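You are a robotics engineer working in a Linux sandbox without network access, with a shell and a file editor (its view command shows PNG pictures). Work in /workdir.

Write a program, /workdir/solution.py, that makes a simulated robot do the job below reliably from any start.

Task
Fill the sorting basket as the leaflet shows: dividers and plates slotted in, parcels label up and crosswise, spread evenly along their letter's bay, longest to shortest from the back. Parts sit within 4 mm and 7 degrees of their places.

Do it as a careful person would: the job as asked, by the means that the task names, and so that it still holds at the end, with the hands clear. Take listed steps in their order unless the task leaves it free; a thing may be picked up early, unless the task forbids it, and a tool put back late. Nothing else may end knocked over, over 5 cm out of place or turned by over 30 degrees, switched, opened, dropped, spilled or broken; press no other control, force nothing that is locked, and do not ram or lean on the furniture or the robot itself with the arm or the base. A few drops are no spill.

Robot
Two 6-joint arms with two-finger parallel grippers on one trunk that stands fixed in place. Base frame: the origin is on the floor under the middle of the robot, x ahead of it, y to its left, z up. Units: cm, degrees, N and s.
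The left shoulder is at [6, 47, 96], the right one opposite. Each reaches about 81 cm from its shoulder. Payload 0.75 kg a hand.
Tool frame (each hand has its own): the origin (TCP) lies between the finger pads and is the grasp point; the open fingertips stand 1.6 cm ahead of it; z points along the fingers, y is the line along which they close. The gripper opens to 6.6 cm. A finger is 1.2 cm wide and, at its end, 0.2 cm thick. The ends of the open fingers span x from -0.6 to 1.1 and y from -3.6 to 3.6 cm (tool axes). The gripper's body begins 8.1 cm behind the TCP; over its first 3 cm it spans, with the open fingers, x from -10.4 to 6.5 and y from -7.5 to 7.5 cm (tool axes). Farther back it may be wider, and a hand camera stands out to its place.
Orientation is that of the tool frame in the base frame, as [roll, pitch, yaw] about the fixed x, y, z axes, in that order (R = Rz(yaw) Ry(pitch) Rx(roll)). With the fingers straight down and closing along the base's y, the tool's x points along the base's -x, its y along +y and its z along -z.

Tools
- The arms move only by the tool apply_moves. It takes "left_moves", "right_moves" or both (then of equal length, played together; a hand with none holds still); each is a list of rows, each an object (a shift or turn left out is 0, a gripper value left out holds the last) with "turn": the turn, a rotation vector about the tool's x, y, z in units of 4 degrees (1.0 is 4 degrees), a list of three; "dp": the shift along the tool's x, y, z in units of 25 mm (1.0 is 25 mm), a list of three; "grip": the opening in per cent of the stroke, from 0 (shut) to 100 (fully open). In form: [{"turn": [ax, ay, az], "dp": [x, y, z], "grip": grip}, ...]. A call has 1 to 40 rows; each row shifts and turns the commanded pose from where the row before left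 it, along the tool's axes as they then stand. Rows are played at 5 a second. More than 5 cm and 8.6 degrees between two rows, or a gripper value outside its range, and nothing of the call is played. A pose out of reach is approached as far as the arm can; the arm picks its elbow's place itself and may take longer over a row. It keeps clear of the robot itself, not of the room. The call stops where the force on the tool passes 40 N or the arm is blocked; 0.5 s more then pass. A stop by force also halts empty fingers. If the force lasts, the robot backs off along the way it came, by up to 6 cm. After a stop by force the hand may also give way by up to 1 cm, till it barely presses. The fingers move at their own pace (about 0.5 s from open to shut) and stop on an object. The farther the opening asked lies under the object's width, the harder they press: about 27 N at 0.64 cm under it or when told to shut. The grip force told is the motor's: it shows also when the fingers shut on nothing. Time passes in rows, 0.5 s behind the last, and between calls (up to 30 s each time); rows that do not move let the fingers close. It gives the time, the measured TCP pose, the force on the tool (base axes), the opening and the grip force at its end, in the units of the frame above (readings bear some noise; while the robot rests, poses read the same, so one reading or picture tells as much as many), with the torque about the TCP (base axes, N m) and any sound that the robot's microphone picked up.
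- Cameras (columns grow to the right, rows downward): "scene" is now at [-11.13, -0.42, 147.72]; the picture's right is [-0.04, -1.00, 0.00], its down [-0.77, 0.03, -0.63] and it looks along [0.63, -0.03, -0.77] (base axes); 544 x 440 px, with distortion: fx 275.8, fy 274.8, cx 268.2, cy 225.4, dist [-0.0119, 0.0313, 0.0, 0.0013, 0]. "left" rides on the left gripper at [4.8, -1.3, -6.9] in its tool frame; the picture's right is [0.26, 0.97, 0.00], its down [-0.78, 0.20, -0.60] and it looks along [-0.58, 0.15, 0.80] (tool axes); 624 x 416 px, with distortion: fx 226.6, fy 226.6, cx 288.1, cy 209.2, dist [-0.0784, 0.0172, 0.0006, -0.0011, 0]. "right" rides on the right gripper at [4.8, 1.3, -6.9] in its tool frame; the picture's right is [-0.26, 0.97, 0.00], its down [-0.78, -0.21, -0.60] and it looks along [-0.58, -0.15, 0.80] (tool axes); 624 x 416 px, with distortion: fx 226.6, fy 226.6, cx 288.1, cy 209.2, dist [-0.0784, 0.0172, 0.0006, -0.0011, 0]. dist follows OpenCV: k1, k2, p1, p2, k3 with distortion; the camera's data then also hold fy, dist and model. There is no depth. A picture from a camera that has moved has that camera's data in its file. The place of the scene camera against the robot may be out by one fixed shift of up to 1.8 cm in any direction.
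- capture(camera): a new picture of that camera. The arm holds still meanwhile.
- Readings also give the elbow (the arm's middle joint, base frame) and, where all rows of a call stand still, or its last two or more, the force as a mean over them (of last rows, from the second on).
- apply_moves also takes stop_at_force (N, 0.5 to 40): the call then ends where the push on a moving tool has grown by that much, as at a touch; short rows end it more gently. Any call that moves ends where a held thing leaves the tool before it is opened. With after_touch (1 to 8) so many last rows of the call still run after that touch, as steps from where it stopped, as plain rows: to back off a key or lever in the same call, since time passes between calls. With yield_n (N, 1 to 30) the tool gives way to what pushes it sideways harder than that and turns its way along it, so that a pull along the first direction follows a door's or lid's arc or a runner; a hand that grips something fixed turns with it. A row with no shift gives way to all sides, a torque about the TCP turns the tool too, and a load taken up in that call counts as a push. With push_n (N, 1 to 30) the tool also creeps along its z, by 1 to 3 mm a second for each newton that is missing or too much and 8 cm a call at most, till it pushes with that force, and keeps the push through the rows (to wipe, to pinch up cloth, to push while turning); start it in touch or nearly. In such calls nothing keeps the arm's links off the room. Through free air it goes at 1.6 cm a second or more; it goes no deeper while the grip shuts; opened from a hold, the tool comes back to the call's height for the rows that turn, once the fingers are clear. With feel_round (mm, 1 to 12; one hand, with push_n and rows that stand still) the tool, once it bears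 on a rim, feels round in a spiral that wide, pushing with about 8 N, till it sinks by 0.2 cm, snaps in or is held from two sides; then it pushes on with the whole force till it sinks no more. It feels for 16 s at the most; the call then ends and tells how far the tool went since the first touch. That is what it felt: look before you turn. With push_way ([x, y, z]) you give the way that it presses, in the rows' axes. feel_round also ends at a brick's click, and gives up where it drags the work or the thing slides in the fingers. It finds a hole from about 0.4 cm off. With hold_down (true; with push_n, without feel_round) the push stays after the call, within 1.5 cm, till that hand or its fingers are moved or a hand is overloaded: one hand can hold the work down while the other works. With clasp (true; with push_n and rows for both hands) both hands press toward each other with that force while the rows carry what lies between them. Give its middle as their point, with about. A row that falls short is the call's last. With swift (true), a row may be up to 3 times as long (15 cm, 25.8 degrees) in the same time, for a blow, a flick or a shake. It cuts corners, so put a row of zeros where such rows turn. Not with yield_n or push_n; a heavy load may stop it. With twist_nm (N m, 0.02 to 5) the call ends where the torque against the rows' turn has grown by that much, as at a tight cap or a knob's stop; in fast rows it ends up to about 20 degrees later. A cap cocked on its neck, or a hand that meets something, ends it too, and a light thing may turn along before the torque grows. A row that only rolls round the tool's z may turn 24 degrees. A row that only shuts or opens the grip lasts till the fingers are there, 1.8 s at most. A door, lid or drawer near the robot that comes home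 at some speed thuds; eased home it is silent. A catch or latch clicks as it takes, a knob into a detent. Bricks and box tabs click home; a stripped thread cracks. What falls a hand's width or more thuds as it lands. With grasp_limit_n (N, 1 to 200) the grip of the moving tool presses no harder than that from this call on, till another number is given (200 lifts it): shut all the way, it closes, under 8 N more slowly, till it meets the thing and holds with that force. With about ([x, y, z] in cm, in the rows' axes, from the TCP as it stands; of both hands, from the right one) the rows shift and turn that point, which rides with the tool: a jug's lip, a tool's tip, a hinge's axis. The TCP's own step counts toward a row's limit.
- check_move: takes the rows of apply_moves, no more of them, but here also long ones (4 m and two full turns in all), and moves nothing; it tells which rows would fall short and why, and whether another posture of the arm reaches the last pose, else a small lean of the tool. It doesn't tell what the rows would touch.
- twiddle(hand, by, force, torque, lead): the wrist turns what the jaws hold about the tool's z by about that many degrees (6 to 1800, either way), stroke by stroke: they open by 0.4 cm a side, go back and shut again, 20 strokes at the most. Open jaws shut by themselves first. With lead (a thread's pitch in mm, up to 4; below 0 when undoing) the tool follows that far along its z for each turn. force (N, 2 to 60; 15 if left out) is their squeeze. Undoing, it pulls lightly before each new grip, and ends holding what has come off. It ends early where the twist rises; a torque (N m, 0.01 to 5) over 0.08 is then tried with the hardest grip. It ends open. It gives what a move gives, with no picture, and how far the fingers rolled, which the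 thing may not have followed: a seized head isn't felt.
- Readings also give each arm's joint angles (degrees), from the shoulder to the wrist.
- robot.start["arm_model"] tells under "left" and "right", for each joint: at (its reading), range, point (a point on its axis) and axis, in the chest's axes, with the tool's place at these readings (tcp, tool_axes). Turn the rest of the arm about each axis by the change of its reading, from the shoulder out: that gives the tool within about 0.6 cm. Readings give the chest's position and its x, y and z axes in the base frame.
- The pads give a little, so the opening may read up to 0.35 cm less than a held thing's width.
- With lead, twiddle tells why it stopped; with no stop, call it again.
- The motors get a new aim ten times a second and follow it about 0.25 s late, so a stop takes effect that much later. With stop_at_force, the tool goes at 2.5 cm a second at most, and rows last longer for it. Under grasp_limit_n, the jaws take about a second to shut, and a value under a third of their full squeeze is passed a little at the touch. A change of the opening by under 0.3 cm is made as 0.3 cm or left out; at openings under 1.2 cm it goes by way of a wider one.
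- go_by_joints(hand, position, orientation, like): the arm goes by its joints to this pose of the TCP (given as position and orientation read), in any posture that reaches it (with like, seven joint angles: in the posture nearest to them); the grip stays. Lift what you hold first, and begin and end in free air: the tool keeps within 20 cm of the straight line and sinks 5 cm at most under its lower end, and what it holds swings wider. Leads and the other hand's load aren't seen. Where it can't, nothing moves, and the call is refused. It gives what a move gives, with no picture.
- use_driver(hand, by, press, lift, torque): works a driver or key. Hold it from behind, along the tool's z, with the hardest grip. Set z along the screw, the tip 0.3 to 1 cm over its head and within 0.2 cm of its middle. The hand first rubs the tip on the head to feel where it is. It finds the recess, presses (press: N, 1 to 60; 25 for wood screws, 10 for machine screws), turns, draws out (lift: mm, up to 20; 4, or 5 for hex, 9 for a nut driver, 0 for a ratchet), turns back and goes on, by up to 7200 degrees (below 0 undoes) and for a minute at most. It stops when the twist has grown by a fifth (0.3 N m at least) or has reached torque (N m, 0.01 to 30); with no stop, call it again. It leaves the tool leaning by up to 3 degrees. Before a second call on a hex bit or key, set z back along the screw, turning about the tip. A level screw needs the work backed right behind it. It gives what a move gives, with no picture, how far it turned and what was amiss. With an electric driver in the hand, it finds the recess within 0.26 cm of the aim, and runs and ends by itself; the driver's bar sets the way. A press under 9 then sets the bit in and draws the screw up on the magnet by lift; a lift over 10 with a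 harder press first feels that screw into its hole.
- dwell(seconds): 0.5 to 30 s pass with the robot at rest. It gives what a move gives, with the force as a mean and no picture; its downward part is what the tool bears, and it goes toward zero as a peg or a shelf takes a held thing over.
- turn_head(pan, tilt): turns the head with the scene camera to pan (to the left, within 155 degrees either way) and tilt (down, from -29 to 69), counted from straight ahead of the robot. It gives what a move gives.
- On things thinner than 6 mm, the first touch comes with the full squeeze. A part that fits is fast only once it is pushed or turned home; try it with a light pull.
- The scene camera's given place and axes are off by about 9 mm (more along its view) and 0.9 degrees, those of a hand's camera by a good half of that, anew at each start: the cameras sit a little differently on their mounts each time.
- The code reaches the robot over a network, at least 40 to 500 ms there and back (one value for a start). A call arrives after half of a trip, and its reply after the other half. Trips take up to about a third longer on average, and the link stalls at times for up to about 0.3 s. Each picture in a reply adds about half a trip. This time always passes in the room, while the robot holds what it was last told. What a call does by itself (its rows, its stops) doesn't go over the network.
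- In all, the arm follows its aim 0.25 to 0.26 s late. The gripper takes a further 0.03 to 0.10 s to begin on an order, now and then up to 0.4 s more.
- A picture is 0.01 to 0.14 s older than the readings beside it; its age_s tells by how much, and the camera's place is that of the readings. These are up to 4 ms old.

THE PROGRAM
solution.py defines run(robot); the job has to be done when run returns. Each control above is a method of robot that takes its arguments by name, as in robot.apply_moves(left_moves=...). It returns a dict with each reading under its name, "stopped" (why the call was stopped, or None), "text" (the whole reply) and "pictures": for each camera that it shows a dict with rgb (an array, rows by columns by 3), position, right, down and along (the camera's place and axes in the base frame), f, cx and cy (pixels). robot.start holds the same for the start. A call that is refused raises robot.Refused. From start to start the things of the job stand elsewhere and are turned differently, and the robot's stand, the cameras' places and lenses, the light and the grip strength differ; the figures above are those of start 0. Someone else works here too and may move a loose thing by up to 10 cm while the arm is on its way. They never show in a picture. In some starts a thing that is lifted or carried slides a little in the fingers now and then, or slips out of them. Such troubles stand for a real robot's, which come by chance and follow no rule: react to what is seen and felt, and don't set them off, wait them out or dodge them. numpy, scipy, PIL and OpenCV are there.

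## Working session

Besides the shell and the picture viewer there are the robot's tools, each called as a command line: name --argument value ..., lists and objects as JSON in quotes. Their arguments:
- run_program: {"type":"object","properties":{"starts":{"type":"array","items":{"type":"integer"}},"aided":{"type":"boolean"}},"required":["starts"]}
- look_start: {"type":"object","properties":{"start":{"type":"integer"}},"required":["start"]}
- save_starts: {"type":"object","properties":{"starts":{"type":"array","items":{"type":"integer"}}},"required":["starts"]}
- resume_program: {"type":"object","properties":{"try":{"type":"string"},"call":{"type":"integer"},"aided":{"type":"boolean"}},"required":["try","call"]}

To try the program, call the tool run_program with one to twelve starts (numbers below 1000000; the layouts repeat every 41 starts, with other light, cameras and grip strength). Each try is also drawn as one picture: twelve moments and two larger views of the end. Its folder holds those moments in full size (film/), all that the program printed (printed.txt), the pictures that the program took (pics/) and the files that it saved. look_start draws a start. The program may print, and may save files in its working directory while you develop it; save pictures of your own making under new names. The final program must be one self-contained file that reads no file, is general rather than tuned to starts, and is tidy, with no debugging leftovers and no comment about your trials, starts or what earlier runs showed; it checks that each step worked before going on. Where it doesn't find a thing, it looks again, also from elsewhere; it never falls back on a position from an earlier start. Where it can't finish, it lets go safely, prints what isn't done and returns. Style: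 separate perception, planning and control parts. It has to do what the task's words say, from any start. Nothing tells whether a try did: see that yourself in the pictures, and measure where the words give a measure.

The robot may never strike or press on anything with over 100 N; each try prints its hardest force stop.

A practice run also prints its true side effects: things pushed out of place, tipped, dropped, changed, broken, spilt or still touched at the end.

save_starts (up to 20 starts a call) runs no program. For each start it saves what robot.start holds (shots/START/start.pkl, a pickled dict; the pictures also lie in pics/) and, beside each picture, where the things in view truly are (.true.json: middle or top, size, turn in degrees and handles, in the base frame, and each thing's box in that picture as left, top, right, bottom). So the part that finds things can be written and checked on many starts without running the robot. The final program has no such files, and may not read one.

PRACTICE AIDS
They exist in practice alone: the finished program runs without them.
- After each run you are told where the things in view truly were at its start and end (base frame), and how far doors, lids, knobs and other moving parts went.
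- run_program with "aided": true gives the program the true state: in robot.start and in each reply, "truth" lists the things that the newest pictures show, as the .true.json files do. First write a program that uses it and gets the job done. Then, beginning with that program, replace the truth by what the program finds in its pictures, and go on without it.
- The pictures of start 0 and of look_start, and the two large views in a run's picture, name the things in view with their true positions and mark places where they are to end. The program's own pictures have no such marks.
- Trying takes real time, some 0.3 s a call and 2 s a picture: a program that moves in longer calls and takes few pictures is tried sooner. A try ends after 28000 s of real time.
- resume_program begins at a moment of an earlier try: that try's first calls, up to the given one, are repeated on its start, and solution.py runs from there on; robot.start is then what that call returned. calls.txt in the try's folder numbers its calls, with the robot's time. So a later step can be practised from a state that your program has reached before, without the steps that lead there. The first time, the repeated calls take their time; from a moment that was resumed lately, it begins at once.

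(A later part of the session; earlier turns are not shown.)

```bash
cd /workdir && ls -la . src dev runs | head -120
```

```text
.:
total 76
drwxr-xr-x  9 agent agent  4096 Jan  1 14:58 .
drwxr-xr-x 22 root  root   4096 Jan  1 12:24 ..
drwxr-xr-x  2 agent agent  4096 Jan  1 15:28 dev
-rw-r--r--  1 agent agent   711 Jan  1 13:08 mont.py
drwxr-xr-x  2 agent agent  4096 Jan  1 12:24 pics
drwxr-xr-x 12 agent agent  4096 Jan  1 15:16 runs
drwxr-xr-x 42 agent agent  4096 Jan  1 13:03 shots
-rw-r--r--  1 agent agent   904 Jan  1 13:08 show_all.py
-rw-r--r--  1 agent agent   735 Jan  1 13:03 show_truth.py
-rw-r--r--  1 agent agent 17540 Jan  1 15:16 solution.py
drwxr-xr-x  2 agent agent  4096 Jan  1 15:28 src
drwxr-xr-x  3 agent agent  4096 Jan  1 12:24 start0
drwxr-xr-x  2 agent agent  4096 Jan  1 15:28 tmp

dev:
total 112
drwxr-xr-x 2 agent agent 4096 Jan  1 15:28 .
drwxr-xr-x 9 agent agent 4096 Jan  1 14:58 ..
-rw-r--r-- 1 agent agent 4474 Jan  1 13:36 base.py
-rw-r--r-- 1 agent agent 1332 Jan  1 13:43 carve.py
-rw-r--r-- 1 agent agent 1108 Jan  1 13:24 crop.py
-rw-r--r-- 1 agent agent  853 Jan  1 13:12 e1.py
-rw-r--r-- 1 agent agent 1283 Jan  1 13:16 e2.py
-rw-r--r-- 1 agent agent 2312 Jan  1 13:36 e3.py
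-rw-r--r-- 1 agent agent 1168 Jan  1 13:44 e4.py
-rw-r--r-- 1 agent agent 1007 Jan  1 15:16 e5.py
-rw-r--r-- 1 agent agent  696 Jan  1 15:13 e6.py
-rw-r--r-- 1 agent agent  969 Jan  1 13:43 fric.py
-rw-r--r-- 1 agent agent 1584 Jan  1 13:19 geo.py
-rw-r--r-- 1 agent agent  193 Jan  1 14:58 harness.py
-rw-r--r-- 1 agent agent 1405 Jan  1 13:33 kfit.py
-rw-r--r-- 1 agent agent 1798 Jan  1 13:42 kfit2.py
-rw-r--r-- 1 agent agent 1099 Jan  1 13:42 kfit3.py
-rw-r--r-- 1 agent agent  773 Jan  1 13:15 kin0.py
-rw-r--r-- 1 agent agent 2146 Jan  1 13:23 lat0.py
-rw-r--r-- 1 agent agent 2242 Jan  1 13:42 lat1.py
-rw-r--r-- 1 agent agent 1543 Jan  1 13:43 leaf.py
-rw-r--r-- 1 agent agent  888 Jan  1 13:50 leaf2.py
-rw-r--r-- 1 agent agent 2986 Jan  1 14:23 leaf3.py
-rw-r--r-- 1 agent agent  472 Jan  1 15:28 lib.py
-rw-r--r-- 1 agent agent  753 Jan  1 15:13 plot.py
-rw-r--r-- 1 agent agent  943 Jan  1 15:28 t1.py
-rw-r--r-- 1 agent agent  459 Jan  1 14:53 truth.py

runs:
total 48
drwxr-xr-x 12 agent agent 4096 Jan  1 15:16 .
drwxr-xr-x  9 agent agent 4096 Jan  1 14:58 ..
drwxr-xr-x  3 agent agent 4096 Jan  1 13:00 002_start1
drwxr-xr-x  4 agent agent 4096 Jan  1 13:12 004_start23
drwxr-xr-x  4 agent agent 4096 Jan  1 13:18 005_start31
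drwxr-xr-x  4 agent agent 4096 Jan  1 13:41 006_start31
drwxr-xr-x  4 agent agent 4096 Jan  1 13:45 007_start31
drwxr-xr-x  4 agent agent 4096 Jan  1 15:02 008_start31
drwxr-xr-x  4 agent agent 4096 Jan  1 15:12 009_start31
drwxr-xr-x  4 agent agent 4096 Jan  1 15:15 010_start31
drwxr-xr-x  4 agent agent 4096 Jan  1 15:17 011_start20
drwxr-xr-x  4 agent agent 4096 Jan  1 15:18 011_start4

src:
total 56
drwxr-xr-x 2 agent agent 4096 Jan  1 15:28 .
drwxr-xr-x 9 agent agent 4096 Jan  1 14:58 ..
-rw-r--r-- 1 agent agent 3760 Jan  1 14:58 10_geometry.py
-rw-r--r-- 1 agent agent 5540 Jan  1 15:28 20_robot.py
-rw-r--r-- 1 agent agent 4193 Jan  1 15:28 30_kit.py
-rw-r--r-- 1 agent agent 7749 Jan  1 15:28 40_views.py
-rw-r--r-- 1 agent agent 9382 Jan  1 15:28 42_basket.py
-rw-r--r-- 1 agent agent 7142 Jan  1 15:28 60_arm.py
```

```bash
cd /workdir && cat src/10*.py src/20*.py src/30*.py
```

```text
"""Fill the sorting basket as its leaflet shows.

Lengths are in cm and angles in degrees. A pose is a 4 x 4 matrix, and most helpers also take stacks of poses.
The file has five parts: geometry and models, perception, planning, control, and the job itself.
"""
import itertools
from dataclasses import dataclass, field

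import cv2
import numpy as np
from scipy import ndimage
from scipy.optimize import least_squares, linear_sum_assignment
from scipy.spatial import cKDTree
from scipy.spatial.transform import Rotation


class Trouble(Exception):
    """A step could not be done as planned."""


# ======================================================================================================================
# Geometry
# ======================================================================================================================

def shift(x=0.0, y=0.0, z=0.0):
    """The pose that only shifts."""
    x, y, z = np.broadcast_arrays(x, y, z)
    out = np.tile(np.eye(4), x.shape + (1, 1))
    out[..., :3, 3] = np.stack([x, y, z], axis=-1)
    return out


def turn(axis, angle):
    """The pose that only turns, about the axis 'x', 'y' or 'z'."""
    angle = np.radians(angle)
    i, j = {"x": (1, 2), "y": (2, 0), "z": (0, 1)}[axis]
    out = np.tile(np.eye(4), np.shape(angle) + (1, 1))
    out[..., i, i] = out[..., j, j] = np.cos(angle)
    out[..., j, i] = np.sin(angle)
    out[..., i, j] = -np.sin(angle)
    return out


def make_pose(rotation, position):
    out = np.eye(4)
    out[:3, :3], out[:3, 3] = rotation, position
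    return out


def flat_pose(x, y, z, yaw):
    return shift(x, y, z) @ turn("z", yaw)


def from_vector(vector):
    """The pose of a shift and a rotation vector."""
    return make_pose(Rotation.from_rotvec(vector[3:], degrees=True).as_matrix(), vector[:3])


def to_vector(pose):
    return np.r_[pose[:3, 3], Rotation.from_matrix(pose[:3, :3]).as_rotvec(degrees=True)]


def inverse(pose):
    out = np.zeros_like(pose)
    out[..., :3, :3] = np.swapaxes(pose[..., :3, :3], -1, -2)
    out[..., :3, 3:] = -out[..., :3, :3] @ pose[..., :3, 3:]
    out[..., 3, 3] = 1
    return out


def apply(pose, points):
    return np.asarray(points) @ np.swapaxes(pose[..., :3, :3], -1, -2) + pose[..., None, :3, 3]


def yaw_of(pose):
    return np.degrees(np.arctan2(pose[..., 1, 0], pose[..., 0, 0]))


def wrap(angle, period=360.0):
    return (angle + period / 2) % period - period / 2


def unit(vector):
    return vector / np.linalg.norm(vector, axis=-1, keepdims=True)


def difference(a, b):
    """How far two poses lie apart, as a length and an angle."""
    vector = to_vector(inverse(a) @ b)
    return np.linalg.norm(vector[:3]), np.linalg.norm(vector[3:])


def blend(a, b, step=0.5, angle=3.0):
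    """Poses along the straight way from a to b, without a."""
    length, swing = difference(a, b)
    count = int(max(length / step, swing / angle)) + 1
    vector = to_vector(inverse(a) @ b)
    return np.array([a @ from_vector(vector * k / count) for k in range(1, count + 1)])


def grid(*axes):
    """All combinations of the values on the axes, as one array for each axis."""
    return [values.ravel() for values in np.meshgrid(*axes, indexing="ij")]


def box_surface(low, high, spacing):
    """Points on the faces of a box."""
    points = np.column_stack(grid(*[np.linspace(a, b, int(np.ceil((b - a) / spacing)) + 1) for a, b in zip(low, high)]))
    return points[(np.isclose(points, low) | np.isclose(points, high)).any(axis=1)]


def box_distance(points, low, high):
    """The distance of points from a box, below zero inside it."""
    beyond = np.maximum(low - points, points - high)
    return np.linalg.norm(np.maximum(beyond, 0), axis=-1) + np.minimum(beyond.max(axis=-1), 0)


# ======================================================================================================================
# Model of the robot
# ======================================================================================================================

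HANDS = ("left", "right")
SIDE = {"left": 1, "right": -1}
SHOULDER = {hand: np.array([6.0, 47.0 * SIDE[hand], 96.0]) for hand in HANDS}
ELBOW_OFFSET, UPPER_ARM, FOREARM, WRIST_TO_TCP = 5.96, 30.0, 30.0, 19.98
JOINT_LOW = np.array([-100.0, -95.0, 27.0, -130.0, 12.0, -170.0])
JOINT_HIGH = np.array([100.0, 66.0, 160.0, 130.0, 120.0, 170.0])
JOINT_LEVER = np.array([1.0, 1.0, 0.6, 0.35, 0.35, 0.15])  # cm that the hand moves for one degree, roughly
LINK_MASSES = ((0.8, 1.6, 21.0), (0.79, 0.0, 10.6), (0.32, 0.0, 25.2), (0.41, 0.0, 4.6), (0.7, -2.0, 9.5))  # kg, x, z
PLATFORM_FRONT, PLATFORM_TOP = 20.0, 84.0

FULL_OPENING, FINGERTIP = 6.6, 1.6
# Cross-sections of a finger: z, least x, greatest x, and how far its outside lies beyond half the opening.
FINGER = np.array([(-7.4, -2.6, 2.6, 3.1), (-5.0, -2.6, 2.6, 2.7), (-4.0, -2.3, 2.3, 2.55), (-3.0, -2.1, 2.0, 2.15),
                   (-2.0, -1.8, 1.9, 1.75), (-1.0, -1.3, 1.6, 1.35), (0.0, -0.75, 1.25, 0.85), (1.0, -0.5, 0.85, 0.4),
                   (1.6, -0.35, 0.7, 0.15)])


def other(hand):
    return HANDS[1 - HANDS.index(hand)]


def read_tool(reply, hand):
    """The tool pose as the robot reads it."""
    rotation = Rotation.from_euler("xyz", reply[hand + "_orientation"], degrees=True)
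    return make_pose(rotation.as_matrix(), reply[hand + "_position"])


def link_frames(hand, joints):
    """The frames of the six links, each with its origin on its joint."""
    q, sign = np.moveaxis(np.asarray(joints, float), -1, 0), -SIDE[hand]
    steps = (shift(*SHOULDER[hand]) @ turn("z", sign * q[0]), turn("y", q[1]),
             shift(ELBOW_OFFSET, 0, UPPER_ARM) @ turn("y", q[2]), shift(z=FOREARM) @ turn("z", sign * q[3]),
             turn("y", q[4]), turn("z", sign * q[5]))
    return list(itertools.accumulate(steps, np.matmul))


def tool_pose(hand, joints):
    return link_frames(hand, joints)[-1] @ shift(z=WRIST_TO_TCP)


def solve_joints(hand, tool):
    """The joint angles for a tool pose, with the elbow up; not a number where it is out of reach."""
    wrist = tool[..., :3, 3] - WRIST_TO_TCP * tool[..., :3, 2] - SHOULDER[hand]
    upper, bend = np.hypot(ELBOW_OFFSET, UPPER_ARM), np.arctan2(ELBOW_OFFSET, UPPER_ARM)
    cosine = ((wrist ** 2).sum(axis=-1) - upper ** 2 - FOREARM ** 2) / (2 * upper * FOREARM)
    elbow = np.arccos(np.where(abs(cosine) < 1.001, np.clip(cosine, -1, 1), np.nan))
    waist = np.arctan2(wrist[..., 1], wrist[..., 0])
    shoulder = (np.arctan2(np.hypot(wrist[..., 0], wrist[..., 1]), wrist[..., 2]) - bend
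                - np.arctan2(FOREARM * np.sin(elbow), upper + FOREARM * np.cos(elbow)))
    rest = inverse(turn("z", np.degrees(waist)) @ turn("y", np.degrees(shoulder + elbow + bend))) @ tool
    sign = -SIDE[hand]
    return np.degrees(np.stack([sign * waist, shoulder, elbow + bend,
                                sign * np.arctan2(rest[..., 1, 2], rest[..., 0, 2]),
                                np.arccos(np.clip(rest[..., 2, 2], -1, 1)),
                                sign * np.arctan2(rest[..., 2, 1], -rest[..., 2, 0])], axis=-1))


def joint_room(joints):
    """The degrees left to the nearest end of a joint's working range, far below zero for a pose out of reach."""
    return np.nan_to_num(np.minimum(joints - JOINT_LOW, JOINT_HIGH - joints).min(axis=-1), nan=-99.0)


def gravity_moments(hand, joints):
    """The moment of the arm's weight about each joint, in kg cm."""
    frames, sign = link_frames(hand, joints), -SIDE[hand]
    moments = np.zeros(np.shape(joints))
    for link, (mass, x, z) in enumerate(LINK_MASSES, start=1):
        centre = (frames[link] @ [x, 0, z, 1])[..., :3]
        for joint in range(link + 1):
            axis = frames[joint][..., :3, 1] if joint in (1, 2, 4) else sign * frames[joint][..., :3, 2]
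            moments[..., joint] += mass * (np.cross(centre - frames[joint][..., :3, 3], [0, 0, -1]) * axis).sum(-1)
    return moments


def body_boxes(hand):
    """Boxes round the gripper's rail, camera, camera stalk, motor, rear housing and wrist, in the tool frame."""
    near, far = sorted((-0.3 * SIDE[hand], -2.7 * SIDE[hand]))
    return np.array([[(-2.1, -7.7, -9.8), (2.1, 7.7, -7.4)], [(4.2, near, -9.3), (6.4, far, -7.2)],
                     [(1.0, near, -11.0), (5.5, far, -8.6)], [(-6.0, -2.3, -13.7), (1.5, 2.3, -9.0)],
                     [(-11.5, -2.3, -13.7), (-6.0, 2.3, -9.7)], [(-2.8, -2.8, -23.0), (2.8, 2.8, -13.7)]])


def finger_points(opening, spacing=0.7):
    """Points on the outside of both fingers."""
    points = []
    for z in np.linspace(FINGER[0, 0], FINGERTIP, int(9.0 / spacing) + 2):
        low, high, outside = (np.interp(z, FINGER[:, 0], FINGER[:, k]) for k in (1, 2, 3))
        across = np.linspace(low, high, int((high - low) / spacing) + 2)
        points += [(x, outside, z) for x in across]
        points += [(x, y, z) for x in (low, high) for y in np.arange(0.0, outside - 0.2, spacing)]
    points = np.array(points) + [0, opening / 2, 0]
    return np.vstack([points, points * [1, -1, 1]])


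def body_points(hand, spacing=1.0):
    """Points on the gripper's body, thinner on the wrist."""
    *body, wrist = body_boxes(hand)
    return np.vstack([box_surface(low, high, spacing) for low, high in body] + [box_surface(*wrist, 3 * spacing)])


# ======================================================================================================================
# Model of the kit
#
# The basket frame lies on the middle of the basket's floor, with x to its back and y to its left. The frame of a part
# lies in its middle: x along its length, y across it, z up, so that a parcel's letter stands upright toward +y.
# ======================================================================================================================

TABLE_TOP, BOARD_TOP, BASKET_FLOOR = 75.0, 75.8, 76.2
BOARD_HALF, BASKET_ON_BOARD = np.array([19.0, 44.0]), 1.2
FLOOR_HALF, RIM_HALF, RIM_TOP = np.array([12.3, 16.3]), np.array([15.7, 19.6]), 10.7
SLOT_Y, RIB_TOP = 5.57, 5.75
POCKET_X, POCKET_TOP, POCKET_FLOOR = 15.1, 12.4, 10.6
BAY_Y = {"A": 11.17, "B": 0.0, "C": -11.17}
HOLE_STEP = np.array([0.78, 0.39])


@dataclass(eq=False)
class Part:
    name: str
    kind: str
    size: np.ndarray
    place: np.ndarray  # in the basket frame
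    letter: str = ""


def divider(name, y):
    return Part(name, "divider", np.array([27.2, 0.4, 7.8]), flat_pose(0, y, 3.9, 0))


def plate(letter):
    place = flat_pose(POCKET_X, BAY_Y[letter], POCKET_FLOOR + 2.75, -90)
    return Part(f"plate {letter}", "plate", np.array([4.0, 0.4, 5.5]), place, letter)


def parcel(name, letter, x, *size):
    return Part(f"{name} parcel", "parcel", np.array(size), flat_pose(x, BAY_Y[letter], size[2] / 2, -90), letter)


# What the leaflet shows, in the order of its steps.
DIVIDERS = [divider("left divider", SLOT_Y), divider("right divider", -SLOT_Y)]
PLATES = [plate("A"), plate("B"), plate("C")]
PARCELS = [parcel("thick", "A", 8.68, 8.9, 4.9, 4.0), parcel("flat", "A", 1.68, 7.7, 4.1, 1.9),
           parcel("tiny", "A", -9.48, 4.7, 2.9, 1.8), parcel("roll", "A", -4.3, 6.5, 3.0, 2.4),
           parcel("long", "B", 7.9, 9.1, 4.5, 3.0), parcel("short", "B", -0.03, 6.9, 3.9, 2.6),
           parcel("slim", "B", -7.9, 5.5, 2.9, 2.0), parcel("wide", "C", 7.98, 8.5, 5.3, 2.6),
           parcel("square", "C", -0.12, 6.1, 4.9, 3.2), parcel("stubby", "C", -8.03, 4.9, 3.3, 2.8)]
PARTS = DIVIDERS + PLATES + PARCELS


def is_hole(index):
    """Whether the basket's floor has a hole at these (row, half column) numbers; its middle has a blank patch."""
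    row, column = np.moveaxis(index, -1, 0)
    blank = (row >= -2) & (row <= 3) & (column >= -12) & (column <= 14)
    return (abs(row) <= 14) & (abs(column) <= 38) & ((row + column) % 2 == 0) & ~blank


def basket_height(x, y):
    """The height of the basket over its floor at places in its frame, and not a number beside it."""
    corner = 1.5
    beyond = np.hypot(np.maximum(abs(x) - FLOOR_HALF[0] + corner, 0), np.maximum(abs(y) - FLOOR_HALF[1] + corner, 0))
    height = np.interp(beyond - corner, [0, 1.7, 2.0, 3.45], [0, 8.9, RIM_TOP, RIM_TOP], right=np.nan)
    height = np.where((abs(x) < 5.4) & (height > 10), 11.3, height)
    height = np.where((abs(x) > 11.6) & (abs(abs(y) - SLOT_Y) < 0.5), np.maximum(height, RIB_TOP), height)
    pocket = (abs(x - POCKET_X) < 0.6) & (abs(wrap(y, BAY_Y["A"])) < 2.35) & (abs(y) < 15)
    return np.where(pocket, POCKET_TOP, height)


def rounded_outline(half, radius, z):
    """Points round a level rectangle with round corners."""
    angle = np.radians(np.linspace(0, 90, 4))
    quarter = np.column_stack([half[0] - radius + radius * np.cos(angle), half[1] - radius + radius * np.sin(angle)])
    flat = np.vstack([quarter * signs for signs in ((1, 1), (-1, 1), (-1, -1), (1, -1))])
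    return np.column_stack([flat, np.full(len(flat), z)])


BASKET_SHAPE = np.vstack([rounded_outline(RIM_HALF, 4.0, RIM_TOP - 0.2), rounded_outline(FLOOR_HALF + 0.2, 1.5, -0.4)])


def shape_of(part):
    """Points whose hull is the part."""
    half = part.size / 2
    if part.kind == "parcel":
        return np.vstack([rounded_outline(half - inset, 0.45 - inset, sign * (half[2] - drop))
                          for inset, drop in ((0.0, 0.45), (0.13, 0.13), (0.4, 0.0)) for sign in (-1, 1)])
    corners = np.column_stack(grid((-1, 1), (-1, 1), (-1, 1))) * half
    if part.kind == "divider":
        corners[corners[:, 2] < 0, 0] *= 0.89
    return corners
```

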